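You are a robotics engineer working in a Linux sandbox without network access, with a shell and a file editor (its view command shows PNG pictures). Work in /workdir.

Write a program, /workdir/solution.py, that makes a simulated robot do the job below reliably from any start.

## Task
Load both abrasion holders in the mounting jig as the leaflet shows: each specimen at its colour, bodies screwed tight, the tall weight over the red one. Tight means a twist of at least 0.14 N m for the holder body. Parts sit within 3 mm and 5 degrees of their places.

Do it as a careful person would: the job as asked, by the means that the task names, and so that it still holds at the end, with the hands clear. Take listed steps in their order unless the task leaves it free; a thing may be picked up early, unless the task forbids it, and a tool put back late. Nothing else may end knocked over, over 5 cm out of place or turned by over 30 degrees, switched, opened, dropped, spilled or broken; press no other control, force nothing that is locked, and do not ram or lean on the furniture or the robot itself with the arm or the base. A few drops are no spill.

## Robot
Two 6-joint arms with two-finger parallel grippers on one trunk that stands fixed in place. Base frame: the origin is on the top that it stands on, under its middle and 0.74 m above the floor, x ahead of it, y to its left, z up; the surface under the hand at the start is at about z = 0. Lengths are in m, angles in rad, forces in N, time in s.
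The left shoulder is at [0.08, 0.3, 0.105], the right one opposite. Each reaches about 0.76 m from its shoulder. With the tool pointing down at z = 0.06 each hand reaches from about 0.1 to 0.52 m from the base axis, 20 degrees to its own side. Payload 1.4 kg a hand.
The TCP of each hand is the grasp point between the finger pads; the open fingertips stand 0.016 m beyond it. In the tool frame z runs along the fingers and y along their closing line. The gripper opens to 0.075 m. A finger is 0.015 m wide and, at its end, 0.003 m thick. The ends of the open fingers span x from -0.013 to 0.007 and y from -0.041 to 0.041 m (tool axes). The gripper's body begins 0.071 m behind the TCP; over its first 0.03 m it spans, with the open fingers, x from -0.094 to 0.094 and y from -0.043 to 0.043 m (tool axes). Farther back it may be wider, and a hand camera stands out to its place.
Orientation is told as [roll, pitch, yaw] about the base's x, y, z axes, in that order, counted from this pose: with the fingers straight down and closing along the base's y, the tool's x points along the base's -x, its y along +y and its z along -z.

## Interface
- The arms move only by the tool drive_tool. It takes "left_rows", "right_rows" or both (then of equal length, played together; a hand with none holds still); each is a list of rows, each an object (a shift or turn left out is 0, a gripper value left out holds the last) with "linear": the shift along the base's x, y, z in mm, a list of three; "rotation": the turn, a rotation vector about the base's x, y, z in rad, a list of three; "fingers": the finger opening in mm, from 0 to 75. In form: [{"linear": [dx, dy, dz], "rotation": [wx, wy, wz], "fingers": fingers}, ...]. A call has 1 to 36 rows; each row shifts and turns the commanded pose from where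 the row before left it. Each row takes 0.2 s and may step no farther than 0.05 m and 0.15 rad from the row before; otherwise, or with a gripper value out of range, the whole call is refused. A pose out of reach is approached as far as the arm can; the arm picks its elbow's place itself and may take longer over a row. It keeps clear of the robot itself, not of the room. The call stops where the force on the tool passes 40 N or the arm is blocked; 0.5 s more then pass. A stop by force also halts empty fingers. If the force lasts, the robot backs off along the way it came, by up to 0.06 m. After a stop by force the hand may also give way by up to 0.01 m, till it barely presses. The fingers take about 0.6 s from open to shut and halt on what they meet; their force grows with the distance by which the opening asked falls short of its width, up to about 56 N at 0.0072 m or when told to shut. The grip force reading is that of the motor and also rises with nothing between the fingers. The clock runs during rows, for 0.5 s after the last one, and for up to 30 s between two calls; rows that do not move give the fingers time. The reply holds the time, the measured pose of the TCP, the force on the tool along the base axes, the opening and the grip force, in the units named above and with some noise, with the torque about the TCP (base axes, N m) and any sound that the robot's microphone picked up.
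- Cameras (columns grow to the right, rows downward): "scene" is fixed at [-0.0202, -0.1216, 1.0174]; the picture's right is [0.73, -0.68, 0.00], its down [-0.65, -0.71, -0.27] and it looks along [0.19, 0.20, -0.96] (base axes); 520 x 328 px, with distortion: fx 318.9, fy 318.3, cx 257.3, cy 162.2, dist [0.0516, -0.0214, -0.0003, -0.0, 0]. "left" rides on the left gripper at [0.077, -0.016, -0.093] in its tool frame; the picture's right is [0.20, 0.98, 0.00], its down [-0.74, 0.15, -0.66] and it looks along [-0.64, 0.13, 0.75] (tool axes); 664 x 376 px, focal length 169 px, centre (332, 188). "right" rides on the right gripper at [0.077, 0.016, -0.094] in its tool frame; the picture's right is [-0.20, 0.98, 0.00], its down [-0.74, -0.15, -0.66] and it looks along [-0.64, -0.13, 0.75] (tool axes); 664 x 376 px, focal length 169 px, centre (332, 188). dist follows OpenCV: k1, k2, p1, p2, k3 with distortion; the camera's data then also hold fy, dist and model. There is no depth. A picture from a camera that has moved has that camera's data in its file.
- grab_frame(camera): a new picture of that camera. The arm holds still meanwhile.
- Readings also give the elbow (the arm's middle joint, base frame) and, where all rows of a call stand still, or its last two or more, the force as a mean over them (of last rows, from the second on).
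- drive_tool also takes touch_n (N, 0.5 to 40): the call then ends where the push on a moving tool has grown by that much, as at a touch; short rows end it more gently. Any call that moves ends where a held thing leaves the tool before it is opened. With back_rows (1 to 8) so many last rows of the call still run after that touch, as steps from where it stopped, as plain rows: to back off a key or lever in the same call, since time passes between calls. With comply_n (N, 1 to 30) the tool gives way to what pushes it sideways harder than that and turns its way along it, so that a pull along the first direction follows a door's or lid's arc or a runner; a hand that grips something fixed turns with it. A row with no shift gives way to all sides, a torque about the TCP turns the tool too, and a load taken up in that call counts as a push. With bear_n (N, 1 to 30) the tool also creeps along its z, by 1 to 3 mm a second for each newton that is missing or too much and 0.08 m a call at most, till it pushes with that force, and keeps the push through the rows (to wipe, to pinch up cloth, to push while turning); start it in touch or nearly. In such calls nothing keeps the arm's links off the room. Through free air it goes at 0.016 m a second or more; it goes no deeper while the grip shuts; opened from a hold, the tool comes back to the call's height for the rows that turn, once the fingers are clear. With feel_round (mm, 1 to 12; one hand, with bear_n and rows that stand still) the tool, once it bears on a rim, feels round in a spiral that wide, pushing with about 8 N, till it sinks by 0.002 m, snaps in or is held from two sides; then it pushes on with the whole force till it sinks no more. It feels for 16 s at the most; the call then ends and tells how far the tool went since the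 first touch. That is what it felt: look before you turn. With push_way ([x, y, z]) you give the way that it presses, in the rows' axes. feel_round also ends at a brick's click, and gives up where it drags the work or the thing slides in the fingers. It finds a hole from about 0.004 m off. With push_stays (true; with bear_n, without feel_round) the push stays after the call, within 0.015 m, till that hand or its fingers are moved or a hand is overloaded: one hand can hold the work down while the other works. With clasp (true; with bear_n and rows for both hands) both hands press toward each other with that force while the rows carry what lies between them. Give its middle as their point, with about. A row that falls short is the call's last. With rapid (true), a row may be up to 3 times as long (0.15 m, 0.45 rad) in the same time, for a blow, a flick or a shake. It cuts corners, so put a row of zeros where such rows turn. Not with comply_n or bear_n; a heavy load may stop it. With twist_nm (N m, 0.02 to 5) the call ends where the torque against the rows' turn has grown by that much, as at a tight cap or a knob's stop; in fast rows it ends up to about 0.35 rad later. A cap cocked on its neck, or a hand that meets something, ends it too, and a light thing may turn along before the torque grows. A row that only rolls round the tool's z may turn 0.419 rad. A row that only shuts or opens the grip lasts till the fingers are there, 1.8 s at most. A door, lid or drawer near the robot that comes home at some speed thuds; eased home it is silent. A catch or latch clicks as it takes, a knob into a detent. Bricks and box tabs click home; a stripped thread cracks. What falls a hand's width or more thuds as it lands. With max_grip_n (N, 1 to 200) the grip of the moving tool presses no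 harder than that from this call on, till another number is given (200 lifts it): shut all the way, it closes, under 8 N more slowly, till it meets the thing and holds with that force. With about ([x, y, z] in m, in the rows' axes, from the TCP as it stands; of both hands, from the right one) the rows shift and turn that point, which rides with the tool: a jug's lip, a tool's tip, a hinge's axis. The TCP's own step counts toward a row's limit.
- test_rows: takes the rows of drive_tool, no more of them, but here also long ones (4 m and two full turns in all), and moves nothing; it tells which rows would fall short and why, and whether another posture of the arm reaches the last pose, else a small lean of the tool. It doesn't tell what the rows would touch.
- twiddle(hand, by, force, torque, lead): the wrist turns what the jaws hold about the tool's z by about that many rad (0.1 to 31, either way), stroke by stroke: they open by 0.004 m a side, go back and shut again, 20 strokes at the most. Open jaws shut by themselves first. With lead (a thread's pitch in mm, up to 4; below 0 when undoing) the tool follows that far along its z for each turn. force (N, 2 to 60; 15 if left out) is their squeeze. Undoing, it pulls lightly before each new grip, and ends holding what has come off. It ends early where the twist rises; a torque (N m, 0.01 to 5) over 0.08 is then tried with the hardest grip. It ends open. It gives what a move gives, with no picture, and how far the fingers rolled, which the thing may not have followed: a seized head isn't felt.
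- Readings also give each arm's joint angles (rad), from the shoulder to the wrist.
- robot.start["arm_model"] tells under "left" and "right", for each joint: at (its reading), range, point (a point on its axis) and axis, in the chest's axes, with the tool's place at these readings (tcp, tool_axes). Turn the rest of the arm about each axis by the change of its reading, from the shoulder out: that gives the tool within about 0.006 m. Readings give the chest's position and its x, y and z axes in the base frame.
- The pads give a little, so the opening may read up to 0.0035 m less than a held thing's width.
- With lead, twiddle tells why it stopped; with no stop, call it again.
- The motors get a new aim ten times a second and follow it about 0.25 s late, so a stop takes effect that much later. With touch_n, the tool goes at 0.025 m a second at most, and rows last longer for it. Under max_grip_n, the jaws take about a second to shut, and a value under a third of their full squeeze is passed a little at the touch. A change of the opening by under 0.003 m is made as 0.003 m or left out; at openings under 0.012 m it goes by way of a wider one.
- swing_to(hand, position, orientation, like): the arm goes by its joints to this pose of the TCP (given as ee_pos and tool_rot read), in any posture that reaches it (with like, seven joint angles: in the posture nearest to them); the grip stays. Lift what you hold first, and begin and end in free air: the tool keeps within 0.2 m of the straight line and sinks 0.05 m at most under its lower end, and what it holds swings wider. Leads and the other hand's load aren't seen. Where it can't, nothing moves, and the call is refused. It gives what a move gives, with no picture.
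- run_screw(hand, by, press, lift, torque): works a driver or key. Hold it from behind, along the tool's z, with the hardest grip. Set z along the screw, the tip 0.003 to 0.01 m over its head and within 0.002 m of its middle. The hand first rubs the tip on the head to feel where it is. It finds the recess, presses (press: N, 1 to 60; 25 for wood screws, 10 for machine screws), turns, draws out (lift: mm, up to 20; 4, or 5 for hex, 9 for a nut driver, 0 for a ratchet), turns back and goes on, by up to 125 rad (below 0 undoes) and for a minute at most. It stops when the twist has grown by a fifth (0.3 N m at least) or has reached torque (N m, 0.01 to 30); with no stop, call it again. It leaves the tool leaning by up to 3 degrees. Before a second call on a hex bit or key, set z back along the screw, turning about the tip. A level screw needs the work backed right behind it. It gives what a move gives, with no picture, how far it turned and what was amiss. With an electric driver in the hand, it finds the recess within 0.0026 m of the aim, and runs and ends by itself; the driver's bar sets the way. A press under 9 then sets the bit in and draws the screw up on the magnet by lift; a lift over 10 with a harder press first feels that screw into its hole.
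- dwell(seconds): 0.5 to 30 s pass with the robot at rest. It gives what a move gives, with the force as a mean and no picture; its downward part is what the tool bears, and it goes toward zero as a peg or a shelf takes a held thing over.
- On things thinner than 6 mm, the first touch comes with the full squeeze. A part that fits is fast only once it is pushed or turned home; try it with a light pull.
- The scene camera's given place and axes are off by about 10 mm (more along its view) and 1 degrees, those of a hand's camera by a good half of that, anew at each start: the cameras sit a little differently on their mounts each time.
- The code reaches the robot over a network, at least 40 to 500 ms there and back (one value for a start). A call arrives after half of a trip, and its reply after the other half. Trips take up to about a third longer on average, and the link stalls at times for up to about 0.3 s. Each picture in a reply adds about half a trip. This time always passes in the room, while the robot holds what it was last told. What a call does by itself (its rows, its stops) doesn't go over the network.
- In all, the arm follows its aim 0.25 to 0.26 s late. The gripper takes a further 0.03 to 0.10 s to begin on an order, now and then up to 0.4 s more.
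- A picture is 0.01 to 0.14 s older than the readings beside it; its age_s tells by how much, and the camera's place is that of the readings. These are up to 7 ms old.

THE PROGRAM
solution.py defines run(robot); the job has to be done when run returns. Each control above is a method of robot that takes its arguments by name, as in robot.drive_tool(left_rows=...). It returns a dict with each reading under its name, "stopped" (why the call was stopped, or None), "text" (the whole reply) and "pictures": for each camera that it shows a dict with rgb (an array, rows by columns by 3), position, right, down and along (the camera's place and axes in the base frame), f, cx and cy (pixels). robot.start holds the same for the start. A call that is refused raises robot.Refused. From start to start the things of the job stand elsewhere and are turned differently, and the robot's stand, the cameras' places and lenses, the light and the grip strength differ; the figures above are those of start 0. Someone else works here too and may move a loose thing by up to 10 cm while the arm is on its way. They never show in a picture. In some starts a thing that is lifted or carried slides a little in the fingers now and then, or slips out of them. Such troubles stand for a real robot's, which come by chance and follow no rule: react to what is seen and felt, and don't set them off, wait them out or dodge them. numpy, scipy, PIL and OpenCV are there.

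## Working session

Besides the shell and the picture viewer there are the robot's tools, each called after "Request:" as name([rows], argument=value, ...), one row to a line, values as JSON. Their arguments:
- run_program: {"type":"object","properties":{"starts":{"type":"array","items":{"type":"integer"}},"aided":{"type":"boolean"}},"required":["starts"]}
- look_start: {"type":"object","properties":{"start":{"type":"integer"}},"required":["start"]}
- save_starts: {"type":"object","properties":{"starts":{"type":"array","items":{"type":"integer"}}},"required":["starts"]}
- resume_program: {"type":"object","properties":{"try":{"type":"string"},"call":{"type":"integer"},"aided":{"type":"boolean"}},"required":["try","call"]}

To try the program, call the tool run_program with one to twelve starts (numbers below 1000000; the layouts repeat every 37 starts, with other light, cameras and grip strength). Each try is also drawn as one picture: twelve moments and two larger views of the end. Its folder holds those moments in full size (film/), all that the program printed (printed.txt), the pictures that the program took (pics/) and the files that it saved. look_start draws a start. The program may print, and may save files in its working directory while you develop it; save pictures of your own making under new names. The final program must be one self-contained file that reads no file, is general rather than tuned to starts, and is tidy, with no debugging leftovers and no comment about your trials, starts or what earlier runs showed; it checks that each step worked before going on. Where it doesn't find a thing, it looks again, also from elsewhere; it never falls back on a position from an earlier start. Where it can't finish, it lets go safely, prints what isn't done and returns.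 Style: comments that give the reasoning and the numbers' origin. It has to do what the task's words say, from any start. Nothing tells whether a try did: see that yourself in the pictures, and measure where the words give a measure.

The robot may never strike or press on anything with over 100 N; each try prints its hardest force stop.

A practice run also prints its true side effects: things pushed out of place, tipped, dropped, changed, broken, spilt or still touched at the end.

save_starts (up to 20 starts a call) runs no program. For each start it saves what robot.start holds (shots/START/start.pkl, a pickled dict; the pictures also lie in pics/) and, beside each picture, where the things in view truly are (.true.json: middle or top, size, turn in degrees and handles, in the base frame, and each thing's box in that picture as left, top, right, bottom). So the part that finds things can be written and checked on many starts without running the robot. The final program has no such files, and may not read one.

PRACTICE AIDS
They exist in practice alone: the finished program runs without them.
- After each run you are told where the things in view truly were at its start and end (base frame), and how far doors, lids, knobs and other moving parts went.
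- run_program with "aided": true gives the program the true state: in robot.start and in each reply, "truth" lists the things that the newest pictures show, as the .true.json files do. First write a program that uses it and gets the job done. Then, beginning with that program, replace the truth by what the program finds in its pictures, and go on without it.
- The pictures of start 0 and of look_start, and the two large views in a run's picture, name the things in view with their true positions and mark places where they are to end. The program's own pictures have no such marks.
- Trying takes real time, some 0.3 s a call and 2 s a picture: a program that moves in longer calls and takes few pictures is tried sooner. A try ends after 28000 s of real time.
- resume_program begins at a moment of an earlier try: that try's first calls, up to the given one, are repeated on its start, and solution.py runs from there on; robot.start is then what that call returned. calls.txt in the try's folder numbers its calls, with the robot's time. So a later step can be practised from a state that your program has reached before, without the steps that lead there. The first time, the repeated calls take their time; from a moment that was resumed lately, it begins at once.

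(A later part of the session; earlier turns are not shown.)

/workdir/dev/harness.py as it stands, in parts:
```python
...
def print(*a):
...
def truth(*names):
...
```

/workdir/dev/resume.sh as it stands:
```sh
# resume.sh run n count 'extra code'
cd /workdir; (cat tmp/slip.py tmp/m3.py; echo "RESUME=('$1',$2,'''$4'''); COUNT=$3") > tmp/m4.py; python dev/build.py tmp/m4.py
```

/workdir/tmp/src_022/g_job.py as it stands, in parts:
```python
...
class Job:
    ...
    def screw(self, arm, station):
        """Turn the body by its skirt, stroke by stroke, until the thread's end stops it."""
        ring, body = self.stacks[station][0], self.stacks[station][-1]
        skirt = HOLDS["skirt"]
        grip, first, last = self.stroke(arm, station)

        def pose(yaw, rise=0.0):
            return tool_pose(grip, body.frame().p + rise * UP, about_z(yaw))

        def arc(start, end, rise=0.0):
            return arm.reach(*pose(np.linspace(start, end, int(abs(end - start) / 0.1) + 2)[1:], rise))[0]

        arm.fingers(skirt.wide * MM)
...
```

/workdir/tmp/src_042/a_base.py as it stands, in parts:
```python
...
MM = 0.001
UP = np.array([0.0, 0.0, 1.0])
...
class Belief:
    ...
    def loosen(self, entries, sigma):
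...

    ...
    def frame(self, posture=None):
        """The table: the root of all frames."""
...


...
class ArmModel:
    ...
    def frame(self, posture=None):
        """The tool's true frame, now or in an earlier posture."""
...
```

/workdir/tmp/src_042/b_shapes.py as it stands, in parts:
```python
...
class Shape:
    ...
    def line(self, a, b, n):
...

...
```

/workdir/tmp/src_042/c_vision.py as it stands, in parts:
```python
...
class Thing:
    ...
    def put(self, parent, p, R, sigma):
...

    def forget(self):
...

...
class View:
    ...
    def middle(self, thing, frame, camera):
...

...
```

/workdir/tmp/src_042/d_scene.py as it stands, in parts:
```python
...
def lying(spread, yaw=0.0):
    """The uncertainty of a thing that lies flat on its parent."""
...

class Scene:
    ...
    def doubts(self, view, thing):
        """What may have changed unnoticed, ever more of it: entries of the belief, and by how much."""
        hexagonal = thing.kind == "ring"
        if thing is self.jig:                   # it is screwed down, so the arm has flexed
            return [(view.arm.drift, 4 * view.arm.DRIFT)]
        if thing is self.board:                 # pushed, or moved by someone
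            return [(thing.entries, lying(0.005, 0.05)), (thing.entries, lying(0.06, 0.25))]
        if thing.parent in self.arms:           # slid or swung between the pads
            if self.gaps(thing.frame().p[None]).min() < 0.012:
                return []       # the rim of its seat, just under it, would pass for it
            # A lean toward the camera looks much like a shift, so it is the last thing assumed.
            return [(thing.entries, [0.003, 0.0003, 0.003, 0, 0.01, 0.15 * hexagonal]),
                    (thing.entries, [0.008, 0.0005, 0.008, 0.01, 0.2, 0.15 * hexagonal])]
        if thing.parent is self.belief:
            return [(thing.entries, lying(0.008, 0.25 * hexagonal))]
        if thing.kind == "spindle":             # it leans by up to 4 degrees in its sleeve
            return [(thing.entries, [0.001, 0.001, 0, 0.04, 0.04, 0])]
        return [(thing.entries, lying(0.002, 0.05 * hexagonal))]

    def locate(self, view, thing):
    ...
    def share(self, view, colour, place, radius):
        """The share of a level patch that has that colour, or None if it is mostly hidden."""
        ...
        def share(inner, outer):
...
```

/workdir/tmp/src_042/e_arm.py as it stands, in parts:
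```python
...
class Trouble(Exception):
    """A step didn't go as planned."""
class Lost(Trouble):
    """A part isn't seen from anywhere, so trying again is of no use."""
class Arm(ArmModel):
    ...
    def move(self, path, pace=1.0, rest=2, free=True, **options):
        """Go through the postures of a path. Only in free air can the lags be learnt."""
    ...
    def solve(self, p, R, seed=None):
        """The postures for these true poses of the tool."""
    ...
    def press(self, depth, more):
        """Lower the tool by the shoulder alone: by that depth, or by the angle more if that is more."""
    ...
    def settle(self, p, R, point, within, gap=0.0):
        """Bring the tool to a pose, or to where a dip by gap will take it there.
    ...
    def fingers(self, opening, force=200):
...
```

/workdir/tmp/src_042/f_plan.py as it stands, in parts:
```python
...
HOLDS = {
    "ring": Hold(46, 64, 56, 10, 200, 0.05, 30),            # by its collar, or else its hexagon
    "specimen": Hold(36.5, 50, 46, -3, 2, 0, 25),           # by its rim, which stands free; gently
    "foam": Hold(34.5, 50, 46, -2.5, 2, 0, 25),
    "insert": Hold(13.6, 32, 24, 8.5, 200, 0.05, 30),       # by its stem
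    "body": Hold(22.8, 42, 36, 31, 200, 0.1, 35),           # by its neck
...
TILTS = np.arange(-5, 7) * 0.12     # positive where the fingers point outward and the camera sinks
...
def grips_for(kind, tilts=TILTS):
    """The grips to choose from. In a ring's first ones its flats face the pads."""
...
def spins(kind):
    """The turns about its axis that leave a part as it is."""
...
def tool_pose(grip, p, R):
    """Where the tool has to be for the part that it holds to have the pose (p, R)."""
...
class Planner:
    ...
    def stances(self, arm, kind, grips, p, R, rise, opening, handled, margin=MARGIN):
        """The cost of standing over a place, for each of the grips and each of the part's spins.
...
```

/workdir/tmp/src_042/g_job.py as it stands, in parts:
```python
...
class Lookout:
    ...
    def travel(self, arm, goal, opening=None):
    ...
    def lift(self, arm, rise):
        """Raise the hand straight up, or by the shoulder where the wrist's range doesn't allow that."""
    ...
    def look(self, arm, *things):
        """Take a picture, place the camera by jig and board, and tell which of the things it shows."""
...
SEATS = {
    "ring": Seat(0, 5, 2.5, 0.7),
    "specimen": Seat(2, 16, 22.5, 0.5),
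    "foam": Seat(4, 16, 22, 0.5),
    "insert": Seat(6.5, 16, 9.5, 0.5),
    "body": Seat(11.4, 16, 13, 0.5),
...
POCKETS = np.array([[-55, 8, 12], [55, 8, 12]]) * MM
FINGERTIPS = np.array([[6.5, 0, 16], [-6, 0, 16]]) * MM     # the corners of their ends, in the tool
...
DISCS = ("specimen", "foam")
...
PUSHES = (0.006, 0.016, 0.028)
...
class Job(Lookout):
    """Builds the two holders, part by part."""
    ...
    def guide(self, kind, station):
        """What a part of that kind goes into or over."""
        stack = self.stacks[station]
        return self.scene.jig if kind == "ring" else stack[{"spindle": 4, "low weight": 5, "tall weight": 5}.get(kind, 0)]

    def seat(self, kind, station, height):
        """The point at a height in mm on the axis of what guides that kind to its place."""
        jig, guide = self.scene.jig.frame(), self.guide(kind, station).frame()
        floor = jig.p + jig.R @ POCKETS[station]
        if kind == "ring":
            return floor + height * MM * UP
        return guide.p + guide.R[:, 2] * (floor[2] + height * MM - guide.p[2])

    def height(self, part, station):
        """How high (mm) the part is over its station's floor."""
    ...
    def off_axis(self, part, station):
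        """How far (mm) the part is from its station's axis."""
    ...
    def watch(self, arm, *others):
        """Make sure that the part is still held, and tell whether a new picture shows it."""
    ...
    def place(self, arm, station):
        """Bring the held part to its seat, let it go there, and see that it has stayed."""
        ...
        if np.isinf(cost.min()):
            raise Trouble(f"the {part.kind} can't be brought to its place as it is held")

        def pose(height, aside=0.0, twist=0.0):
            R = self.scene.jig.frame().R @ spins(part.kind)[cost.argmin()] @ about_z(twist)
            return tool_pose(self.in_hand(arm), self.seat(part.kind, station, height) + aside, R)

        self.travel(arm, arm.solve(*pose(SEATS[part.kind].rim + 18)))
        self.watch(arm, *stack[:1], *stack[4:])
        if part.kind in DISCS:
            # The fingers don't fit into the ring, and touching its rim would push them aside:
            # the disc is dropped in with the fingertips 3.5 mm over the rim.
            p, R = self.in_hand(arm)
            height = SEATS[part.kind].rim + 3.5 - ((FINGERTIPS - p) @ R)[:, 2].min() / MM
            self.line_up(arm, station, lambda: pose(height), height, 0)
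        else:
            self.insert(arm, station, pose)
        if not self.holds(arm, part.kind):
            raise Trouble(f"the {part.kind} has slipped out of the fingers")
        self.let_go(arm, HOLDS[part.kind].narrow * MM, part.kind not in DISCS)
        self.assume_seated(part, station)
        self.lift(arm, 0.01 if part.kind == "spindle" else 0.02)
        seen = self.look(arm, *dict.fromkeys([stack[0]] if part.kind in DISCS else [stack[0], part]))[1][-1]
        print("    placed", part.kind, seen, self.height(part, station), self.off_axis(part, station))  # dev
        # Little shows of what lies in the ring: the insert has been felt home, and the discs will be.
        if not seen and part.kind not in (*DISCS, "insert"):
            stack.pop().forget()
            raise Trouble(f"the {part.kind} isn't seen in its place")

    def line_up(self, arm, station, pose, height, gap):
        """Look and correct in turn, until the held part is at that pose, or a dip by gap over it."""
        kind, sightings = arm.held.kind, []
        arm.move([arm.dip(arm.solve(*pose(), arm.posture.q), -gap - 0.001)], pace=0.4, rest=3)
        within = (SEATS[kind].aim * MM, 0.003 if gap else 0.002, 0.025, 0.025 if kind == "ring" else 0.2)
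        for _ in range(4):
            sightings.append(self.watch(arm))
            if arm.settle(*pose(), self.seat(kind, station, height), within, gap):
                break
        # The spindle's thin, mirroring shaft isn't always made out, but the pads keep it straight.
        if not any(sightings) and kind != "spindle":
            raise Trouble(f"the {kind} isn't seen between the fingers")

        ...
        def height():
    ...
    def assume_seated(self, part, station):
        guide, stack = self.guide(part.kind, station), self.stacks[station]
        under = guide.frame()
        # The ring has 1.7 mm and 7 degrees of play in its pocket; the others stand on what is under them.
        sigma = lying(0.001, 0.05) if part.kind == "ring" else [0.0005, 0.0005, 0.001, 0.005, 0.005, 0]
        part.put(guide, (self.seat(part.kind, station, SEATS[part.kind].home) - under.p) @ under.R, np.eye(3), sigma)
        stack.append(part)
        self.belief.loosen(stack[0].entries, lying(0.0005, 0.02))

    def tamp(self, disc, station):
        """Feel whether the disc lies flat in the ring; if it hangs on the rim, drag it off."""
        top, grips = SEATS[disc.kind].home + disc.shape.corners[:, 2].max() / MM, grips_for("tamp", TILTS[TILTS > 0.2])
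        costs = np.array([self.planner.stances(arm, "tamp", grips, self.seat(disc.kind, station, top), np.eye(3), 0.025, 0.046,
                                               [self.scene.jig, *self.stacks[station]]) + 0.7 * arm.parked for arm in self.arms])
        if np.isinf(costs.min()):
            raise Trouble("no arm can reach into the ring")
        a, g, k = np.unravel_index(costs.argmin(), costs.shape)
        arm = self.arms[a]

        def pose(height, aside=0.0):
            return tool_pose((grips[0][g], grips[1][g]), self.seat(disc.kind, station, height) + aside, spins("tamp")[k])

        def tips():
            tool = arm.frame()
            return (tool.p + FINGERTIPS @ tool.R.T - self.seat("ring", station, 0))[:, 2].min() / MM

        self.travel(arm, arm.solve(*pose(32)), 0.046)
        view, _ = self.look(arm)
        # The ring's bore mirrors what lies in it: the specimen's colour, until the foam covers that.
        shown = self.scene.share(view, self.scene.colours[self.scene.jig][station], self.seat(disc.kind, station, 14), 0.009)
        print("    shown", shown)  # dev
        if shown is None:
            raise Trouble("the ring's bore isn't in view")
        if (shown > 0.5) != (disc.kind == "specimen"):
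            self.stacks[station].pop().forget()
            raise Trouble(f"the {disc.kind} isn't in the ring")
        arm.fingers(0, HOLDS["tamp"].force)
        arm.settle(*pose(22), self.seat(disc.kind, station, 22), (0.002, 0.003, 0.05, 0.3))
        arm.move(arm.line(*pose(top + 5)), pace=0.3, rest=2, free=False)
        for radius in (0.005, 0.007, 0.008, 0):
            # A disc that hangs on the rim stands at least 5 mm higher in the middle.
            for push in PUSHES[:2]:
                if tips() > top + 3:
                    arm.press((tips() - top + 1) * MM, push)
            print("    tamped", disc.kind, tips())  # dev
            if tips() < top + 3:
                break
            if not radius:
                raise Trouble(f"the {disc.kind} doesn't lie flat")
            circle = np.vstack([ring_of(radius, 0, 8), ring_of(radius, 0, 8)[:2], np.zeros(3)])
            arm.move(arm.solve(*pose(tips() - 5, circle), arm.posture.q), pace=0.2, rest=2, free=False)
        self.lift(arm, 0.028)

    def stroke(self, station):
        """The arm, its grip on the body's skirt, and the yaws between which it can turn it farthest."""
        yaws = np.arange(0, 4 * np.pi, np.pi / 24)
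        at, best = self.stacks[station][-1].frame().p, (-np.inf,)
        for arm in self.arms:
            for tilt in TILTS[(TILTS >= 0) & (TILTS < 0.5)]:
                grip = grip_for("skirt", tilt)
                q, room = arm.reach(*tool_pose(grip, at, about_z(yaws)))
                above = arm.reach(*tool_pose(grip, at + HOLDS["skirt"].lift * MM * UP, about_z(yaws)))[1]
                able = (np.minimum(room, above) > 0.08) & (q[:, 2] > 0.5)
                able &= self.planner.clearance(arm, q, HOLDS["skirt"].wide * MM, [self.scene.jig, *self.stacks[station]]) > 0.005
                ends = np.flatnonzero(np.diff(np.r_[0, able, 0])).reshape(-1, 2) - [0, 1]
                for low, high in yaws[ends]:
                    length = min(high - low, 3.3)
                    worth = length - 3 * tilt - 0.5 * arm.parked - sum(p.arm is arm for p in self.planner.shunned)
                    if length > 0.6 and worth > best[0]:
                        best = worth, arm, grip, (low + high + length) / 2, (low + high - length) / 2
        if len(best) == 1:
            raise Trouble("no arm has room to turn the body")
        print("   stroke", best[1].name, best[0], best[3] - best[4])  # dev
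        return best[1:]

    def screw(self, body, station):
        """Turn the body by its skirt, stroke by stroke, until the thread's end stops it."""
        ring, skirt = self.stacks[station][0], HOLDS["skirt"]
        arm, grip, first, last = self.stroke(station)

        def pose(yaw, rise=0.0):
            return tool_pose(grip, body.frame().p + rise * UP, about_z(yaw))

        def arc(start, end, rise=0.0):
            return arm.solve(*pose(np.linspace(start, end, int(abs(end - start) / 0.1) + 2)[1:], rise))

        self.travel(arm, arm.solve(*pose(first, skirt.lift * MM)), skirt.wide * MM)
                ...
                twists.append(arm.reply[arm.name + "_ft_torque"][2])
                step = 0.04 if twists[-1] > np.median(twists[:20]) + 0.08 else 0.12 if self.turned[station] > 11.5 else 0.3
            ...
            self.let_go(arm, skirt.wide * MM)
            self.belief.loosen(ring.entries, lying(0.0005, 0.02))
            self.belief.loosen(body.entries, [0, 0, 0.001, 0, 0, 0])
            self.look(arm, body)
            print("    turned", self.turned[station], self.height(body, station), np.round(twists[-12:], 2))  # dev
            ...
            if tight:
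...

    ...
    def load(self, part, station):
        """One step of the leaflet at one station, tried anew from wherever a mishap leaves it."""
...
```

```bash
cd /workdir && cat tmp/m3.py tmp/slip.py; sed -n 108,160p runs/042_start37/calls.txt | cut -c1-150; grep -n "ring\|specimen\|foam" src/b_shapes.py; grep -n -A75 "== ck 110" runs/042_start37/out.txt | grep -v "fit\|settle"
```

```text
VERBOSE=True
def run(robot):
    run_name,n,extra=RESUME
    job=restore(run_name,n); S=job.scene
    for arm in job.arms: arm.reply=robot.start
    exec(extra,globals(),locals())
    steps=[(p,s) for p,s in job.plan] if hasattr(job,'plan') else [(p,s) for p,s in old_steps(job)]
    try:
        for part,s in steps[:COUNT]:
            checkpoint(job,(part.kind,s)); job.load(part,s); truth(part.kind.split()[0])
        builtins.print('DONE')
    except Trouble as t:
        builtins.print('GAVE UP',part.kind,s,t)
    checkpoint(job,'end')
def old_steps(job):
    done=[p for st in job.stacks for p in st]; out=[]
    every=list(job.steps())
    for i in range(0,14,2):
        left=[p for p,_ in every[i:i+2] if p not in done]
        free=[s for s in (0,1) if len(job.stacks[s])<=i//2]
        out+=list(zip(left,free))
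    return out
# dev: induced slips.  SLIPS = {(kind, station): 'lift' | 'hover' | share of the way}
SLIPS = {}
def _slip(job, arm):
    print('  ** SLIP', arm.held.kind, arm.held.frame().p)
    arm.drive([arm.aim], rest=2, fingers=arm.posture.opening + 0.008); arm.fingers(0, 20)
_watch, _travel, _load = Job.watch, Job.travel, Job.load
def load_(self, part, station):
    global PENDING; PENDING = [SLIPS.pop((part.kind, station), None), 0]; _load(self, part, station)
def watch_(self, arm, *o):
    PENDING[1] += 1
    if PENDING[0] == ['lift', 'hover', 'line', 0][min(PENDING[1] - 1, 3)]: PENDING[0] = None; _slip(self, arm); arm.look(); truth(arm.held.kind.split()[0])
    return _watch(self, arm, *o)
def travel_(self, arm, goal, opening=None):
    if arm.held and isinstance(PENDING[0], float):
        q = arm.posture.q + PENDING[0] * (goal - arm.posture.q); PENDING[0] = None
        while self.planner.clearance(arm, q, 0.06, load=arm.held.shape.corners[::3] @ arm.held.R.T + arm.held.p) < 0.02: q = arm.dip(q, -0.005)
        _travel(self, arm, q); _slip(self, arm); arm.look(); truth(arm.held.kind.split()[0])
    _travel(self, arm, goal, opening)
PENDING = [None, 0]
Job.load, Job.watch, Job.travel = load_, watch_, travel_
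def drop_at(job, part, place, st=0):
    arm, grip, spin, _ = job.choose(part, st); job.pick(arm, part, grip, spin); place = np.array(place)
    c = job.planner.stances(arm, part.kind, tuple(g[None] for g in job.in_hand(arm)), place, np.eye(3), 0.002, HOLDS[part.kind].wide * MM, [])[0]
    job.travel(arm, arm.solve(*tool_pose(job.in_hand(arm), place, spins(part.kind)[c.argmin()]))); _slip(job, arm); job.recover(st)
108 207.3 s drive_tool
109 209.1 s drive_tool
110 209.3 s grab_frame
111 210.5 s test_rows
112 211.5 s test_rows
113 216.8 s drive_tool
114 217.1 s grab_frame
115 219.8 s drive_tool
116 220.1 s grab_frame
117 221.8 s drive_tool
118 222.0 s grab_frame
119 223.8 s drive_tool
120 225.3 s drive_tool
121 225.6 s grab_frame
122 226.0 s grab_frame
123 228.6 s drive_tool
124 230.4 s drive_tool
125 230.6 s grab_frame
126 231.7 s test_rows
127 236.5 s drive_tool
128 236.7 s grab_frame
129 238.6 s drive_tool
130 238.8 s grab_frame
131 240.6 s drive_tool
132 242.1 s drive_tool
133 242.4 s grab_frame
134 244.3 s drive_tool
135 246.1 s drive_tool
136 246.4 s grab_frame
137 247.5 s test_rows
138 250.1 s drive_tool
139 250.3 s grab_frame
140 254.7 s drive_tool
141 256.3 s drive_tool
142 257.9 s drive_tool
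143 260.1 s drive_tool
144 262.3 s drive_tool
145 265.8 s drive_tool
146 268.0 s drive_tool
147 270.1 s drive_tool
148 273.9 s drive_tool
149 276.0 s drive_tool
150 278.0 s drive_tool
151 283.6 s drive_tool
152 285.6 s drive_tool
153 287.5 s drive_tool
154 288.7 s drive_tool
155 290.2 s drive_tool
156 292.4 s drive_tool
157 293.3 s swing_to
158 294.2 s test_rows
159 296.9 s drive_tool
160 297.2 s grab_frame
6:def ring_of(radius, z, n, centre=(0, 0), phase=0.0):
13:    return ring_of(flats / np.sqrt(3), z, 6, centre, np.pi / 6)
46:        self.edge(ring_of(radius, z, n, centre), ring_of(1, 0, n, phase=np.pi / 2))
59:            hole = faces(ring_of(radius, bottom - 0.5, 20, centre), ring_of(radius, 200, 20, centre))
62:                self.piece(ring_of(r0, z0, 20, centre), ring_of(r1, z1, 20, centre), hole=hole)
143:            board.piece(ring_of(10, 8.5, 12, (x, y)), ring_of(10, 20, 12, (x, y)))
147:def ring_shape():
148:    """A threaded collar on a hexagon, with a lip inside that carries the specimen."""
149:    ring = Shape().lathe([(22.4, 5.9), (22.4, 15.2)], [(19.6, 14.7), (19.6, 1.6), (14.3, 1.6)])
150:    ring.piece(hexagon(50.1, 0), hexagon(50.1, 5.9), hole=ring.pieces[0][1])
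152:        ring.outline(hexagon(50.1, z), (6,))
153:    return ring
188:    "ring": ring_shape(),
189:    "specimen": Shape().lathe([(18.7, 0), (18.7, 2)]),
190:    "foam": Shape().lathe([(18.7, 0), (18.7, 3)]),
121:== ck 110 ('specimen', 0)
122-  choose specimen 0 left 0.565 take 0.564 tilt 0.0 0 0.008 None
136-   gripped specimen 0.037 2.4
143-      WIDE 0 ring 1.06 94 2.7
157-    placed specimen True 2.0 0.0
160-    shown 0.73046875
163-    tamped specimen 15.976
164-    tamped specimen 14.963
165-    tamped specimen 14.583
166-    tamped specimen 13.238
167-specimen: the specimen doesn't lie flat
170-    shown 0.98030597
173-    tamped specimen 15.066
174-    tamped specimen 14.932
175-    tamped specimen 12.558
176-    tamped specimen 11.114
177-specimen: the specimen doesn't lie flat
180-    shown 0.81380206
183-    tamped specimen 15.95
184-    tamped specimen 13.938
185-    tamped specimen 13.522
186-    tamped specimen 12.318
187-specimen: the specimen doesn't lie flat
189-    shown 1.0
192-    tamped specimen 13.357
193-    tamped specimen 12.568
194-    tamped specimen 10.106
195-    tamped specimen 9.645
196-specimen: the specimen doesn't lie flat
```

```bash
cd /workdir && python - <<'E'
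import re
f='src/g_job.py'; t=open(f).read()
def rep(a,b):
    global t
    assert t.count(a)==1,(t.count(a),a); t=t.replace(a,b)
rep('''        """What a part of that kind goes into or over."""
        stack = self.stacks[station]
        return self.scene.jig if kind == "ring" else stack[{"spindle": 4, "low weight": 5, "tall weight": 5}.get(kind, 0)]
''','''        """What sets the axis along which a part of that kind goes to its place.

        Ring and body have 0.5 mm of play round the pocket's axis, less than a picture of them is
        off. The spindle leans in its bore, so a weight has to follow it.
        """
        return self.stacks[station][5] if "weight" in kind else self.scene.jig
''')
rep('''        """The point at a height in mm on the axis of what guides that kind to its place."""
        jig, guide = self.scene.jig.frame(), self.guide(kind, station).frame()
        floor = jig.p + jig.R @ POCKETS[station]
        if kind == "ring":
            return floor + height * MM * UP
        return guide.p + guide.R[:, 2] * (floor[2] + height * MM - guide.p[2])
''','''        """The point on that axis at a height in mm over the pocket's floor."""
        jig, guide = self.scene.jig.frame(), self.guide(kind, station).frame()
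        floor = jig.p + jig.R @ POCKETS[station]
        foot = guide.p if "weight" in kind else floor
        return foot + guide.R[:, 2] * (floor[2] + height * MM - foot[2])
''')
rep("self.watch(arm, *stack[:1], *stack[4:])","self.watch(arm, *stack[5:])")
rep('''        seen = self.look(arm, *dict.fromkeys([stack[0]] if part.kind in DISCS else [stack[0], part]))[1][-1]
        print("    placed", part.kind, seen, self.height(part, station), self.off_axis(part, station))  # dev
        # Little shows of what lies in the ring: the insert has been felt home, and the discs will be.
        if not seen and part.kind not in (*DISCS, "insert"):
            stack.pop().forget()
            raise Trouble(f"the {part.kind} isn't seen in its place")
''','''        # Little shows of what lies in the ring: the insert has been felt home, and the discs will be.
        if part.kind not in (*DISCS, "insert") and not self.look(arm, part)[1][0]:
            stack.pop().forget()
            raise Trouble(f"the {part.kind} isn't seen in its place")
        print("    placed", part.kind, self.height(part, station), self.off_axis(part, station))  # dev
''')
rep('''        guide, stack = self.guide(part.kind, station), self.stacks[station]
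        under = guide.frame()
        # The ring has 1.7 mm and 7 degrees of play in its pocket; the others stand on what is under them.
        sigma = lying(0.001, 0.05) if part.kind == "ring" else [0.0005, 0.0005, 0.001, 0.005, 0.005, 0]
        part.put(guide, (self.seat(part.kind, station, SEATS[part.kind].home) - under.p) @ under.R, np.eye(3), sigma)
        stack.append(part)
        self.belief.loosen(stack[0].entries, lying(0.0005, 0.02))
''','''        guide = self.guide(part.kind, station)
        under = guide.frame()
        sigma = lying(0.001, 0.04) if part.kind == "ring" else [0.0006, 0.0006, 0.001, 0.005, 0.005, 0]
        part.put(guide, (self.seat(part.kind, station, SEATS[part.kind].home) - under.p) @ under.R, np.eye(3), sigma)
        self.stacks[station].append(part)
''')
rep('''        ring, skirt = self.stacks[station][0], HOLDS["skirt"]
''','''        skirt = HOLDS["skirt"]
''')
rep('''            self.belief.loosen(ring.entries, lying(0.0005, 0.02))
            self.belief.loosen(body.entries, [0, 0, 0.001, 0, 0, 0])
''','''            self.belief.loosen(body.entries, [0.0003, 0.0003, 0.001, 0, 0, 0])
''')
open(f,'w').write(t)
f='src/d_scene.py'; t=open(f).read()
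rep('''        return [(thing.entries, lying(0.002, 0.05 * hexagonal))]
''','''        # What is seated in the jig has no play to speak of; the pocket's rim would pass for a shifted ring.
        return [] if thing.parent is self.jig else [(thing.entries, lying(0.002))]
''')
open(f,'w').write(t)
E
python dev/build.py tmp/m1.py; sed -n 60,110p src/b_shapes.py; sed -n 165,199p src/b_shapes.py
```

```text
2191 lines
        for (r0, z0), (r1, z1) in zip(outside, outside[1:]):
            if z1 > z0:
                self.piece(ring_of(r0, z0, 20, centre), ring_of(r1, z1, 20, centre), hole=hole)
            if z1 > z0 + 5:
                self.walls.append(np.array([*centre, r0, z0, r1, z1]) * MM)
        return self

    def edges_from(self, eye):
        """Points on the edges and their directions, with the round walls' outlines seen from eye."""
        points, ways = [self.points], [self.ways]
        for x, y, r0, z0, r1, z1 in self.walls:
            dx, dy = eye[0] - x, eye[1] - y
            cosine = (r0 + (r1 - r0) * (eye[2] - z0) / (z1 - z0)) / np.hypot(dx, dy)
            if abs(cosine) < 0.9:
                along = np.linspace(0.15, 0.85, 3 + int((z1 - z0 + 0.0013) / 0.004))
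                for a in np.arctan2(dy, dx) + np.arccos(cosine) * np.array([-1, 1]):
                    low, high = (np.array([x + r * np.cos(a), y + r * np.sin(a), z]) for r, z in ((r0, z0), (r1, z1)))
                    points.append(low + np.outer(along, high - low))
                    ways.append(np.tile(unit(high - low), (len(along), 1)))
        return np.vstack(points), np.vstack(ways)

    def distance(self, points):
        """How far the points are from the shape, at least."""
        return np.min([(points @ planes[:, :3].T + planes[:, 3]).max(-1) for planes, _ in self.pieces], 0)

    def hides(self, points, eye, grow):
        """Which points the shape, grown by so much, hides from the eye."""
        low, high = self.corners.min(0), self.corners.max(0)
        rays, middle = unit(eye - points), (low + high) / 2 - points
        passing = middle - rays * (middle * rays).sum(1, keepdims=True).clip(0)
        near = np.linalg.norm(passing, axis=1) < np.linalg.norm(high - low) / 2 + 0.002
        if not near.any():
            return near
        points = points[near]

        def span(planes, grow):
            depth = points @ planes[:, :3].T + planes[:, 3] - grow
            rate = (eye - points) @ planes[:, :3].T
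            at = -depth / np.where(np.abs(rate) < 1e-9, 1e-9, rate)
            return np.where(rate <= -1e-9, at, 0).max(1).clip(0), np.where(rate > -1e-9, at, 1).min(1).clip(max=1)

        hidden = np.zeros(len(points), bool)
        for planes, hole in self.pieces:
            enter, leave = span(planes, grow)
            hit = enter < leave
            if hole is not None and hit.any():
                free_from, free_to = span(hole, -grow)
                hit &= (enter < free_from) | (leave > free_to)
            hidden |= hit
        near[near] = hidden
        return near
    """A finger in the tool's axes, with its pad at y = 0: it grows thicker and wider upward."""
    finger = Shape()
    levels = [np.array([(6.5, 0, z), (6.5, side * thick, z), (far, side * thick, z), (far, 0, z)])
              for z, thick, far in ((16, 2.6, -5.9), (-10.9, 7.4, -25.9), (-50, 23.7, -55), (-71, 27, -45))]
    for low, high in zip(levels, levels[1:]):
        finger.piece(low, high)
    for corner, level, n in ((1, 0, 12), (1, 1, 16), (3, 0, 12), (3, 1, 12)):
        finger.line(levels[level][corner], levels[level + 1][corner], n)
    finger.line(levels[0][0], levels[0][3], 5)
    finger.line(levels[0][0], levels[0][1], 2)
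    return finger


def block(*corners):
    shape = Shape()
    shape.piece(*corners)
    return shape


SHAPES = {
    "jig": jig_shape(),
    "board": board_shape(),
    "leaflet": block(rectangle(420, 193, 0), rectangle(420, 6, 265)),
    "ring": ring_shape(),
    "specimen": Shape().lathe([(18.7, 0), (18.7, 2)]),
    "foam": Shape().lathe([(18.7, 0), (18.7, 3)]),
    "insert": Shape().lathe([(18.5, 0), (18.5, 3.5), (7.35, 3.5), (7.35, 15.3), (6.5, 20)]),
    "body": Shape().lathe([(27.6, 0), (27.6, 18.3), (11.95, 26.3), (11.95, 48)], [(5.3, 46.8)]),
    "spindle": spindle_shape(),
    "low weight": Shape().lathe([(26.8, 0), (26.8, 19.6)], [(6.2, 18.2)]),
    "tall weight": Shape().lathe([(26.8, 0), (26.8, 30.7)], [(6.2, 29.3)]),
    ("finger", 1): finger_shape(1),
    ("finger", -1): finger_shape(-1),
    "palm": block(rectangle(80, 125, -62, (-25, 0)), rectangle(100, 125, -140, (-25, 0))),
}
```

```bash
cd /workdir && cat > tmp/t3.py <<'E'
import pickle,sys,numpy as np
for run,a,b in (('042_start37',128,215),('042_start40',176,260)):
    st,log=pickle.load(open(f'runs/{run}/log.pkl','rb'))
    for n,(name,k,r) in enumerate(log):
        if a<=n<=b and name=='grab_frame':
            T=[t for t in r.get('truth') or [] if ('specimen disc' in t['name'] or 'ring' in t['name']) and t['centre'][2]<0.05]
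            print(run,n,[(t['name'][:12],t['centre'],t.get('tilt'),t.get('foot_top_z')) for t in T if t.get('tilt',0)>5 or 'ring' in t['name']])
E
python tmp/t3.py
```

```text
042_start37 129 [('holder ring', [0.29, 0.165, 0.02], 0, [0.012, 0.028]), ('holder ring', [0.29, 0.055, 0.02], 0, [0.012, 0.028])]
042_start37 132 [('holder ring', [0.29, 0.165, 0.02], 0, [0.012, 0.028]), ('holder ring', [0.29, 0.055, 0.02], 0, [0.012, 0.028])]
042_start37 135 [('holder ring', [0.29, 0.165, 0.02], 0, [0.012, 0.028]), ('blue specime', [0.288, 0.166, 0.023], 30, [0.009, 0.036]), ('holder ring', [0.29, 0.055, 0.02], 0, [0.012, 0.028])]
042_start37 138 [('holder ring', [0.29, 0.165, 0.02], 0, [0.012, 0.028]), ('blue specime', [0.288, 0.166, 0.023], 30, [0.009, 0.036]), ('holder ring', [0.29, 0.055, 0.02], 0, [0.012, 0.028])]
042_start37 159 [('holder ring', [0.29, 0.165, 0.02], 0, [0.012, 0.028]), ('blue specime', [0.288, 0.165, 0.022], 27, [0.009, 0.035]), ('holder ring', [0.29, 0.055, 0.02], 0, [0.012, 0.028])]
042_start37 180 [('holder ring', [0.29, 0.165, 0.02], 0, [0.012, 0.028]), ('blue specime', [0.287, 0.165, 0.022], 27, [0.009, 0.035]), ('holder ring', [0.29, 0.055, 0.02], 0, [0.012, 0.028])]
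042_start37 201 [('holder ring', [0.289, 0.165, 0.02], 0, [0.012, 0.028]), ('blue specime', [0.287, 0.165, 0.022], 27, [0.009, 0.035]), ('holder ring', [0.29, 0.055, 0.02], 0, [0.012, 0.028])]
042_start40 176 [('holder ring', [0.34, 0.055, 0.02], 0, [0.012, 0.028]), ('holder ring', [0.34, 0.165, 0.02], 0, [0.012, 0.028])]
042_start40 180 [('holder ring', [0.34, 0.055, 0.02], 0, [0.012, 0.028]), ('holder ring', [0.34, 0.165, 0.02], 0, [0.012, 0.028])]
042_start40 183 [('holder ring', [0.34, 0.055, 0.02], 0, [0.012, 0.028]), ('holder ring', [0.34, 0.165, 0.02], 0, [0.012, 0.028]), ('red specimen', [0.337, 0.057, 0.022], 30, [0.008, 0.037])]
042_start40 186 [('holder ring', [0.34, 0.055, 0.02], 0, [0.012, 0.028]), ('holder ring', [0.34, 0.165, 0.02], 0, [0.012, 0.028]), ('red specimen', [0.337, 0.057, 0.022], 30, [0.008, 0.037])]
042_start40 207 [('holder ring', [0.34, 0.055, 0.02], 0, [0.012, 0.028]), ('holder ring', [0.34, 0.165, 0.02], 0, [0.012, 0.028]), ('red specimen', [0.337, 0.057, 0.022], 32, [0.008, 0.037])]
042_start40 228 [('holder ring', [0.34, 0.055, 0.02], 0, [0.012, 0.028]), ('holder ring', [0.34, 0.165, 0.02], 0, [0.012, 0.028]), ('red specimen', [0.337, 0.057, 0.022], 32, [0.008, 0.037])]
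042_start40 249 [('holder ring', [0.339, 0.055, 0.02], 0, [0.012, 0.028]), ('holder ring', [0.34, 0.165, 0.02], 0, [0.012, 0.028]), ('red specimen', [0.337, 0.056, 0.022], 31, [0.008, 0.037])]
```

```bash
cd /workdir && python - <<'E'
f='src/g_job.py'; t=open(f).read()
a=t.index("    def tamp(self"); b=t.index("    def stroke(self")
t=t[:a]+'''    def tamp(self, disc, station):
        """Feel whether the disc lies flat in the ring; if it hangs on the rim, rake it off."""
        top, grips = SEATS[disc.kind].home + disc.shape.corners[:, 2].max() / MM, grips_for("tamp", TILTS[5:8])
        costs = np.array([self.planner.stances(arm, "tamp", grips, self.seat(disc.kind, station, top), np.eye(3), 0.025, 0.046,
                                               [self.scene.jig, *self.stacks[station]]) + 0.7 * arm.parked for arm in self.arms])
        if np.isinf(costs.min()):
            raise Trouble("no arm can reach into the ring")

        def pose(height):
            return tool_pose((grips[0][g], grips[1][g]), self.seat(disc.kind, station, height), spins("tamp")[k])

        def tips():
            tool = arm.frame()
            return (tool.p + FINGERTIPS @ tool.R.T - self.seat(disc.kind, station, 0))[:, 2].min() / MM

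        for _ in range(7):
            a, g, k = np.unravel_index(costs.argmin(), costs.shape)
            arm = self.arms[a]
            self.travel(arm, arm.solve(*pose(32)), 0.046)
            view, _ = self.look(arm)
            # The ring shows the specimen's colour, until the foam covers that.
            shown = self.scene.share(view, self.scene.colours[self.scene.jig][station], self.seat(disc.kind, station, 14), 0.009)
            print("    shown", shown, TILTS[5 + g], k)  # dev
            truth(disc.kind)  # dev
            if shown is None:
                raise Trouble("the ring's bore isn't in view")
            if (shown > 0.5) != (disc.kind == "specimen"):
                self.stacks[station].pop().forget()
                raise Trouble(f"the {disc.kind} isn't in the ring")
            arm.fingers(0, HOLDS["tamp"].force)
            arm.settle(*pose(22), self.seat(disc.kind, station, 22), (0.002, 0.003, 0.05, 0.3))
            arm.move(arm.line(*pose(top + 5)), pace=0.3, rest=2, free=False)
            # A disc that hangs on the rim stands at least 5 mm higher in the middle.
            for push in PUSHES[:2]:
                if tips() > top + 3:
                    arm.press((tips() - top + 1) * MM, push)
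            print("    tamped", disc.kind, tips())  # dev
            if tips() < top + 3:
                return self.lift(arm, 0.028)
            # Its low edge is caught behind the ring's lip. A fingertip on its high edge tips it
            # level and draws it to the middle; as that edge isn't known, the heading changes.
            arm.move(arm.line(*pose(27)), pace=0.4, rest=1, free=False)
            arm.fingers(0.034)
            arm.settle(*pose(26), self.seat(disc.kind, station, 26), (0.001, 0.003, 0.05, 0.3))
            arm.press((tips() - 13) * MM, 0)
            print("    raking", tips())  # dev
            arm.fingers(0.024, 7)
            print("    raked", tips(), arm.posture.opening)  # dev
            self.lift(arm, 0.02)
            costs += 2 * np.cos(np.radians(15) * (np.arange(24) - k)) ** 8
        raise Trouble(f"the {disc.kind} doesn't lie flat")

'''+t[b:]
open(f,'w').write(t)
E
cat >> tmp/slip.py <<'E'
ASIDE = {}
_line_up = Job.line_up
def line_up_(self, arm, station, pose, height, gap):
    off = ASIDE.pop((arm.held.kind, station), None)
    if off is None: return _line_up(self, arm, station, pose, height, gap)
    off = np.array([np.cos(off[1]), np.sin(off[1]), 0]) * off[0] * MM; print('  ** ASIDE', off)
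    return _line_up(self, arm, station, lambda: (pose()[0] + off, pose()[1]), height, gap)
Job.line_up = line_up_
E
sh dev/resume.sh 042_start37 110 6 'ASIDE.update({("specimen",0):(3.6,2.6),("specimen",1):(3.6,0.5),("foam",0):(3.6,4.0),("foam",1):(3.6,5.5)})'
```

```text
2242 lines
```

Request:
resume_program(try="042_start37", call=110, aided=true)

```text
start 37: the program ran to its end; ended at 1955 s after 891 calls; force stops 0; side effects: none; picture: runs/043_start37/film.png
truly, at the start (base frame, m): holder ring middle [0.172, 0.38, 0.008], turned -178.0 degrees; blue specimen disc middle [0.353, 0.408, 0.021], turned -91.0 degrees; foam disc middle [0.413, 0.407, 0.022], turned -91.0 degrees; holder insert middle [0.186, -0.195, 0.01], turned 155.0 degrees; holder spindle middle [0.35, 0.286, 0.058], turned -91.0 degrees; low loading weight middle [0.38, -0.102, 0.01], turned -99.0 degrees; holder ring middle [0.145, 0.185, 0.008], turned -128.0 degrees; red specimen disc middle [0.352, 0.348, 0.021], turned -91.0 degrees; foam disc middle [0.412, 0.347, 0.022], turned -91.0 degrees; holder insert middle [0.144, 0.032, 0.01], turned 72.0 degrees; holder spindle middle [0.41, 0.285, 0.058], turned -91.0 degrees; tall loading weight middle [0.294, -0.097, 0.016], turned -47.0 degrees; holder body middle [0.17, -0.076, 0.024], turned -55.0 degrees; holder body middle [0.369, 0.017, 0.024], turned 97.0 degrees; specimen board middle [0.382, 0.347, 0.017], turned -91.0 degrees; leaflet middle [0.579, 0.11, 0.133], turned -90.0 degrees
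truly, at the end (base frame, m): holder ring middle [0.29, 0.165, 0.02], turned 29.0 degrees; blue specimen disc middle [0.291, 0.165, 0.015], turned -139.0 degrees; foam disc middle [0.413, 0.407, 0.022], turned -91.0 degrees; holder insert middle [0.186, -0.195, 0.01], turned 155.0 degrees; holder spindle middle [0.35, 0.286, 0.058], turned -91.0 degrees; low loading weight middle [0.38, -0.102, 0.01], turned -99.0 degrees; holder ring middle [0.29, 0.055, 0.02], turned 150.0 degrees; red specimen disc middle [0.292, 0.055, 0.022], turned -170.0 degrees; foam disc middle [0.412, 0.347, 0.022], turned -91.0 degrees; holder insert middle [0.144, 0.032, 0.01], turned 72.0 degrees; holder spindle middle [0.41, 0.285, 0.058], turned -91.0 degrees; tall loading weight middle [0.294, -0.097, 0.016], turned -47.0 degrees; holder body middle [0.17, -0.076, 0.024], turned -55.0 degrees; holder body middle [0.369, 0.017, 0.024], turned 97.0 degrees; leaflet middle [0.579, 0.11, 0.133], turned -90.0 degrees; specimen board middle [0.382, 0.347, 0.017], turned -91.0 degrees
GAVE UP specimen 1 the specimen doesn't lie flat
calls 891 pictures 77 real 1371s cpu 44s
```

```bash
cd /workdir; grep -v "fit\|settle" runs/043_start37/out.txt | cut -c1-170 | head -120
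```

```text
== ck 110 ('specimen', 0)
  choose specimen 0 left 0.565 take 0.564 tilt 0.0 0 0.008 None
   gripped specimen 0.037 1.9
  ** ASIDE [-0.003  0.002  0.   ]
    placed specimen 2.0 0.0
    shown 0.91276044 0.0 22
      TRUE blue specimen disc {'centre': [0.288, 0.166, 0.022], 'yaw': -134.0, 'tilt': 24, 'foot_top_z': [0.012, 0.033]}
      TRUE red specimen disc {'centre': [0.352, 0.348, 0.021], 'yaw': -91.0, 'tilt': 0, 'foot_top_z': [0.02, 0.022]}
      TRUE specimen board {'centre': [0.382, 0.347, 0.017], 'yaw': -91.0, 'tilt': 0, 'foot_top_z': [0.0, 0.034]}
    tamped specimen 5.818
      TRUE blue specimen disc {'centre': [0.288, 0.166, 0.022], 'yaw': -134.0, 'tilt': 24, 'foot_top_z': [0.012, 0.033]}
      TRUE red specimen disc {'centre': [0.352, 0.348, 0.021], 'yaw': -91.0, 'tilt': 0, 'foot_top_z': [0.02, 0.022]}
      TRUE specimen board {'centre': [0.382, 0.347, 0.017], 'yaw': -91.0, 'tilt': 0, 'foot_top_z': [0.0, 0.034]}
== ck 149 ('specimen', 1)
  choose specimen 1 left 0.586 take 0.585 tilt 0.0 0 0.008 None
   gripped specimen 0.037 5.9
  ** ASIDE [0.003 0.002 0.   ]
    placed specimen 2.0 0.0
    shown 1.0 0.0 22
      TRUE blue specimen disc {'centre': [0.291, 0.165, 0.015], 'yaw': -139.0, 'tilt': 0, 'foot_top_z': [0.014, 0.016]}
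      TRUE red specimen disc {'centre': [0.293, 0.056, 0.022], 'yaw': -164.0, 'tilt': 31, 'foot_top_z': [0.012, 0.033]}
      TRUE specimen board {'centre': [0.382, 0.347, 0.017], 'yaw': -91.0, 'tilt': 0, 'foot_top_z': [0.0, 0.034]}
    tamped specimen 13.768
    raking 21.632
    raked 21.104 0.025
    shown 1.0 0.0 18
      TRUE blue specimen disc {'centre': [0.291, 0.165, 0.015], 'yaw': -139.0, 'tilt': 0, 'foot_top_z': [0.014, 0.016]}
      TRUE red specimen disc {'centre': [0.292, 0.055, 0.022], 'yaw': -165.0, 'tilt': 31, 'foot_top_z': [0.012, 0.033]}
      TRUE specimen board {'centre': [0.382, 0.347, 0.017], 'yaw': -91.0, 'tilt': 0, 'foot_top_z': [0.0, 0.034]}
    tamped specimen 13.504
    raking 22.602
    raked 22.135 0.025
    shown 1.0 0.0 2
      TRUE blue specimen disc {'centre': [0.291, 0.165, 0.015], 'yaw': -139.0, 'tilt': 0, 'foot_top_z': [0.014, 0.016]}
      TRUE red specimen disc {'centre': [0.292, 0.056, 0.022], 'yaw': -165.0, 'tilt': 31, 'foot_top_z': [0.012, 0.033]}
      TRUE specimen board {'centre': [0.382, 0.347, 0.017], 'yaw': -91.0, 'tilt': 0, 'foot_top_z': [0.0, 0.034]}
    tamped specimen 14.598
    raking 19.467
    raked 19.005 0.025
    shown 1.0 0.12 20
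      TRUE blue specimen disc {'centre': [0.291, 0.165, 0.015], 'yaw': -139.0, 'tilt': 0, 'foot_top_z': [0.014, 0.016]}
      TRUE red specimen disc {'centre': [0.292, 0.056, 0.022], 'yaw': -165.0, 'tilt': 31, 'foot_top_z': [0.012, 0.033]}
      TRUE specimen board {'centre': [0.382, 0.347, 0.017], 'yaw': -91.0, 'tilt': 0, 'foot_top_z': [0.0, 0.034]}
    tamped specimen 11.94
    raking 21.789
    raked 21.73 0.025
    shown 1.0 0.12 0
      TRUE blue specimen disc {'centre': [0.291, 0.165, 0.015], 'yaw': -139.0, 'tilt': 0, 'foot_top_z': [0.014, 0.016]}
      TRUE red specimen disc {'centre': [0.292, 0.056, 0.022], 'yaw': -165.0, 'tilt': 31, 'foot_top_z': [0.012, 0.033]}
      TRUE specimen board {'centre': [0.382, 0.347, 0.017], 'yaw': -91.0, 'tilt': 0, 'foot_top_z': [0.0, 0.034]}
    tamped specimen 14.227
    raking 18.026
    raked 17.875 0.025
    shown 0.88183594 0.0 16
      TRUE blue specimen disc {'centre': [0.291, 0.165, 0.015], 'yaw': -139.0, 'tilt': 0, 'foot_top_z': [0.014, 0.016]}
      TRUE red specimen disc {'centre': [0.292, 0.056, 0.022], 'yaw': -165.0, 'tilt': 31, 'foot_top_z': [0.012, 0.033]}
      TRUE specimen board {'centre': [0.382, 0.347, 0.017], 'yaw': -91.0, 'tilt': 0, 'foot_top_z': [0.0, 0.034]}
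    tamped specimen 13.77
    raking 21.639
    raked 21.379 0.025
    shown 1.0 0.0 22
      TRUE blue specimen disc {'centre': [0.291, 0.165, 0.015], 'yaw': -139.0, 'tilt': 0, 'foot_top_z': [0.014, 0.016]}
      TRUE red specimen disc {'centre': [0.292, 0.056, 0.022], 'yaw': -165.0, 'tilt': 31, 'foot_top_z': [0.012, 0.033]}
      TRUE specimen board {'centre': [0.382, 0.347, 0.017], 'yaw': -91.0, 'tilt': 0, 'foot_top_z': [0.0, 0.034]}
    tamped specimen 14.02
    raking 21.081
    raked 20.772 0.025
specimen: the specimen doesn't lie flat
    shown 1.0 0.0 19
      TRUE blue specimen disc {'centre': [0.291, 0.165, 0.015], 'yaw': -139.0, 'tilt': 0, 'foot_top_z': [0.014, 0.016]}
      TRUE red specimen disc {'centre': [0.292, 0.056, 0.023], 'yaw': -165.0, 'tilt': 30, 'foot_top_z': [0.012, 0.033]}
      TRUE specimen board {'centre': [0.382, 0.347, 0.017], 'yaw': -91.0, 'tilt': 0, 'foot_top_z': [0.0, 0.034]}
    tamped specimen 12.464
    raking 22.615
    raked 22.364 0.025
    shown 1.0 0.12 0
      TRUE blue specimen disc {'centre': [0.291, 0.165, 0.015], 'yaw': -139.0, 'tilt': 0, 'foot_top_z': [0.014, 0.016]}
      TRUE red specimen disc {'centre': [0.292, 0.056, 0.023], 'yaw': -165.0, 'tilt': 30, 'foot_top_z': [0.012, 0.033]}
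      TRUE specimen board {'centre': [0.382, 0.347, 0.017], 'yaw': -91.0, 'tilt': 0, 'foot_top_z': [0.0, 0.034]}
    tamped specimen 13.564
    raking 17.949
    raked 18.046 0.025
    shown 0.88151044 0.0 16
      TRUE blue specimen disc {'centre': [0.291, 0.165, 0.015], 'yaw': -139.0, 'tilt': 0, 'foot_top_z': [0.014, 0.016]}
      TRUE red specimen disc {'centre': [0.292, 0.056, 0.023], 'yaw': -166.0, 'tilt': 30, 'foot_top_z': [0.012, 0.033]}
      TRUE specimen board {'centre': [0.382, 0.347, 0.017], 'yaw': -91.0, 'tilt': 0, 'foot_top_z': [0.0, 0.034]}
    tamped specimen 14.33
    raking 21.322
    raked 21.275 0.025
    shown 1.0 0.24 21
      TRUE blue specimen disc {'centre': [0.291, 0.165, 0.015], 'yaw': -139.0, 'tilt': 0, 'foot_top_z': [0.014, 0.016]}
      TRUE red specimen disc {'centre': [0.292, 0.056, 0.023], 'yaw': -166.0, 'tilt': 30, 'foot_top_z': [0.012, 0.033]}
      TRUE specimen board {'centre': [0.382, 0.347, 0.017], 'yaw': -91.0, 'tilt': 0, 'foot_top_z': [0.0, 0.034]}
    tamped specimen 10.793
    raking 19.425
    raked 19.532 0.025
    shown 1.0 0.0 2
      TRUE blue specimen disc {'centre': [0.291, 0.165, 0.015], 'yaw': -139.0, 'tilt': 0, 'foot_top_z': [0.014, 0.016]}
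      TRUE red specimen disc {'centre': [0.292, 0.055, 0.023], 'yaw': -166.0, 'tilt': 30, 'foot_top_z': [0.012, 0.033]}
      TRUE specimen board {'centre': [0.382, 0.347, 0.017], 'yaw': -91.0, 'tilt': 0, 'foot_top_z': [0.0, 0.034]}
    tamped specimen 14.766
    raking 18.692
    raked 18.623 0.025
    shown 1.0 0.0 18
      TRUE blue specimen disc {'centre': [0.291, 0.165, 0.015], 'yaw': -139.0, 'tilt': 0, 'foot_top_z': [0.014, 0.016]}
      TRUE red specimen disc {'centre': [0.292, 0.056, 0.023], 'yaw': -166.0, 'tilt': 30, 'foot_top_z': [0.012, 0.033]}
      TRUE specimen board {'centre': [0.382, 0.347, 0.017], 'yaw': -91.0, 'tilt': 0, 'foot_top_z': [0.0, 0.034]}
    tamped specimen 12.762
    raking 21.67
    raked 21.345 0.025
    shown 1.0 0.24 22
      TRUE blue specimen disc {'centre': [0.291, 0.165, 0.015], 'yaw': -139.0, 'tilt': 0, 'foot_top_z': [0.014, 0.016]}
      TRUE red specimen disc {'centre': [0.292, 0.056, 0.023], 'yaw': -167.0, 'tilt': 30, 'foot_top_z': [0.012, 0.033]}
      TRUE specimen board {'centre': [0.382, 0.347, 0.017], 'yaw': -91.0, 'tilt': 0, 'foot_top_z': [0.0, 0.034]}
    tamped specimen 12.032
    raking 18.352
    raked 18.19 0.025
specimen: the specimen doesn't lie flat
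    shown 1.0 0.0 19
      TRUE blue specimen disc {'centre': [0.291, 0.165, 0.015], 'yaw': -139.0, 'tilt': 0, 'foot_top_z': [0.014, 0.016]}
```

```bash
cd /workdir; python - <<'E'
f='src/g_job.py'; t=open(f).read()
def rep(a,b):
    global t
    assert t.count(a)==1,(t.count(a),a); t=t.replace(a,b)
rep('''            arm.fingers(0.034)
''','''            arm.fingers(0.027)
''')
rep('''            arm.press((tips() - 13) * MM, 0)
            print("    raking", tips())  # dev
            arm.fingers(0.024, 7)
            print("    raked", tips(), arm.posture.opening)  # dev
''','''            arm.press((tips() - 12) * MM, 0)
            print("    raking", tips(), arm.reply[arm.name + "_wrist_force"])  # dev
            arm.look(); truth(disc.kind + " d")  # dev
            for opening in (0.031, 0.035, 0.039, 0.034, 0.029, 0.024, 0.02):
                arm.fingers(opening)
                print("    raked", tips(), arm.posture.opening)  # dev
                arm.look(); truth(disc.kind + " d")  # dev
''')
rep("truth(disc.kind)  # dev","truth(disc.kind + ' d')  # dev")
rep("for _ in range(7):\n            a, g, k","for _ in range(4):\n            a, g, k")
open(f,'w').write(t)
E
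cat >> tmp/slip.py <<'E'
_tamp = Job.tamp
def tamp_(self, disc, station):
    try: _tamp(self, disc, station)
    except Trouble as t:
        if 'flat' in str(t): raise Lost(str(t))
        raise
Job.tamp = tamp_
E
sh dev/resume.sh 043_start37 149 3 'ASIDE.update({("specimen",1):(3.6,0.5),("foam",0):(3.6,4.0),("foam",1):(3.6,5.5)})'
```

```text
2252 lines
```

Request:
resume_program(try="043_start37", call=149, aided=true)

```text
start 37: the program ran to its end; ended at 470 s after 128 calls; force stops 0; side effects: none; picture: runs/044_start37/film.png
truly, at the start (base frame, m): holder ring middle [0.172, 0.38, 0.008], turned -178.0 degrees; blue specimen disc middle [0.353, 0.408, 0.021], turned -91.0 degrees; foam disc middle [0.413, 0.407, 0.022], turned -91.0 degrees; holder insert middle [0.186, -0.195, 0.01], turned 155.0 degrees; holder spindle middle [0.35, 0.286, 0.058], turned -91.0 degrees; low loading weight middle [0.38, -0.102, 0.01], turned -99.0 degrees; holder ring middle [0.145, 0.185, 0.008], turned -128.0 degrees; red specimen disc middle [0.352, 0.348, 0.021], turned -91.0 degrees; foam disc middle [0.412, 0.347, 0.022], turned -91.0 degrees; holder insert middle [0.144, 0.032, 0.01], turned 72.0 degrees; holder spindle middle [0.41, 0.285, 0.058], turned -91.0 degrees; tall loading weight middle [0.294, -0.097, 0.016], turned -47.0 degrees; holder body middle [0.17, -0.076, 0.024], turned -55.0 degrees; holder body middle [0.369, 0.017, 0.024], turned 97.0 degrees; specimen board middle [0.382, 0.347, 0.017], turned -91.0 degrees; leaflet middle [0.579, 0.11, 0.133], turned -90.0 degrees
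truly, at the end (base frame, m): holder ring middle [0.29, 0.165, 0.02], turned 29.0 degrees; foam disc middle [0.29, 0.164, 0.017], turned -130.0 degrees; holder insert middle [0.186, -0.195, 0.01], turned 155.0 degrees; holder spindle middle [0.35, 0.286, 0.058], turned -91.0 degrees; low loading weight middle [0.38, -0.102, 0.01], turned -99.0 degrees; holder ring middle [0.29, 0.055, 0.02], turned 151.0 degrees; foam disc middle [0.29, 0.055, 0.017], turned 167.0 degrees; holder insert middle [0.144, 0.032, 0.01], turned 72.0 degrees; holder spindle middle [0.41, 0.285, 0.058], turned -91.0 degrees; tall loading weight middle [0.294, -0.097, 0.016], turned -47.0 degrees; holder body middle [0.17, -0.076, 0.024], turned -55.0 degrees; holder body middle [0.369, 0.017, 0.024], turned 97.0 degrees; leaflet middle [0.579, 0.11, 0.133], turned -90.0 degrees; specimen board middle [0.382, 0.347, 0.017], turned -91.0 degrees
DONE
calls 128 pictures 39 real 233s cpu 10s
```

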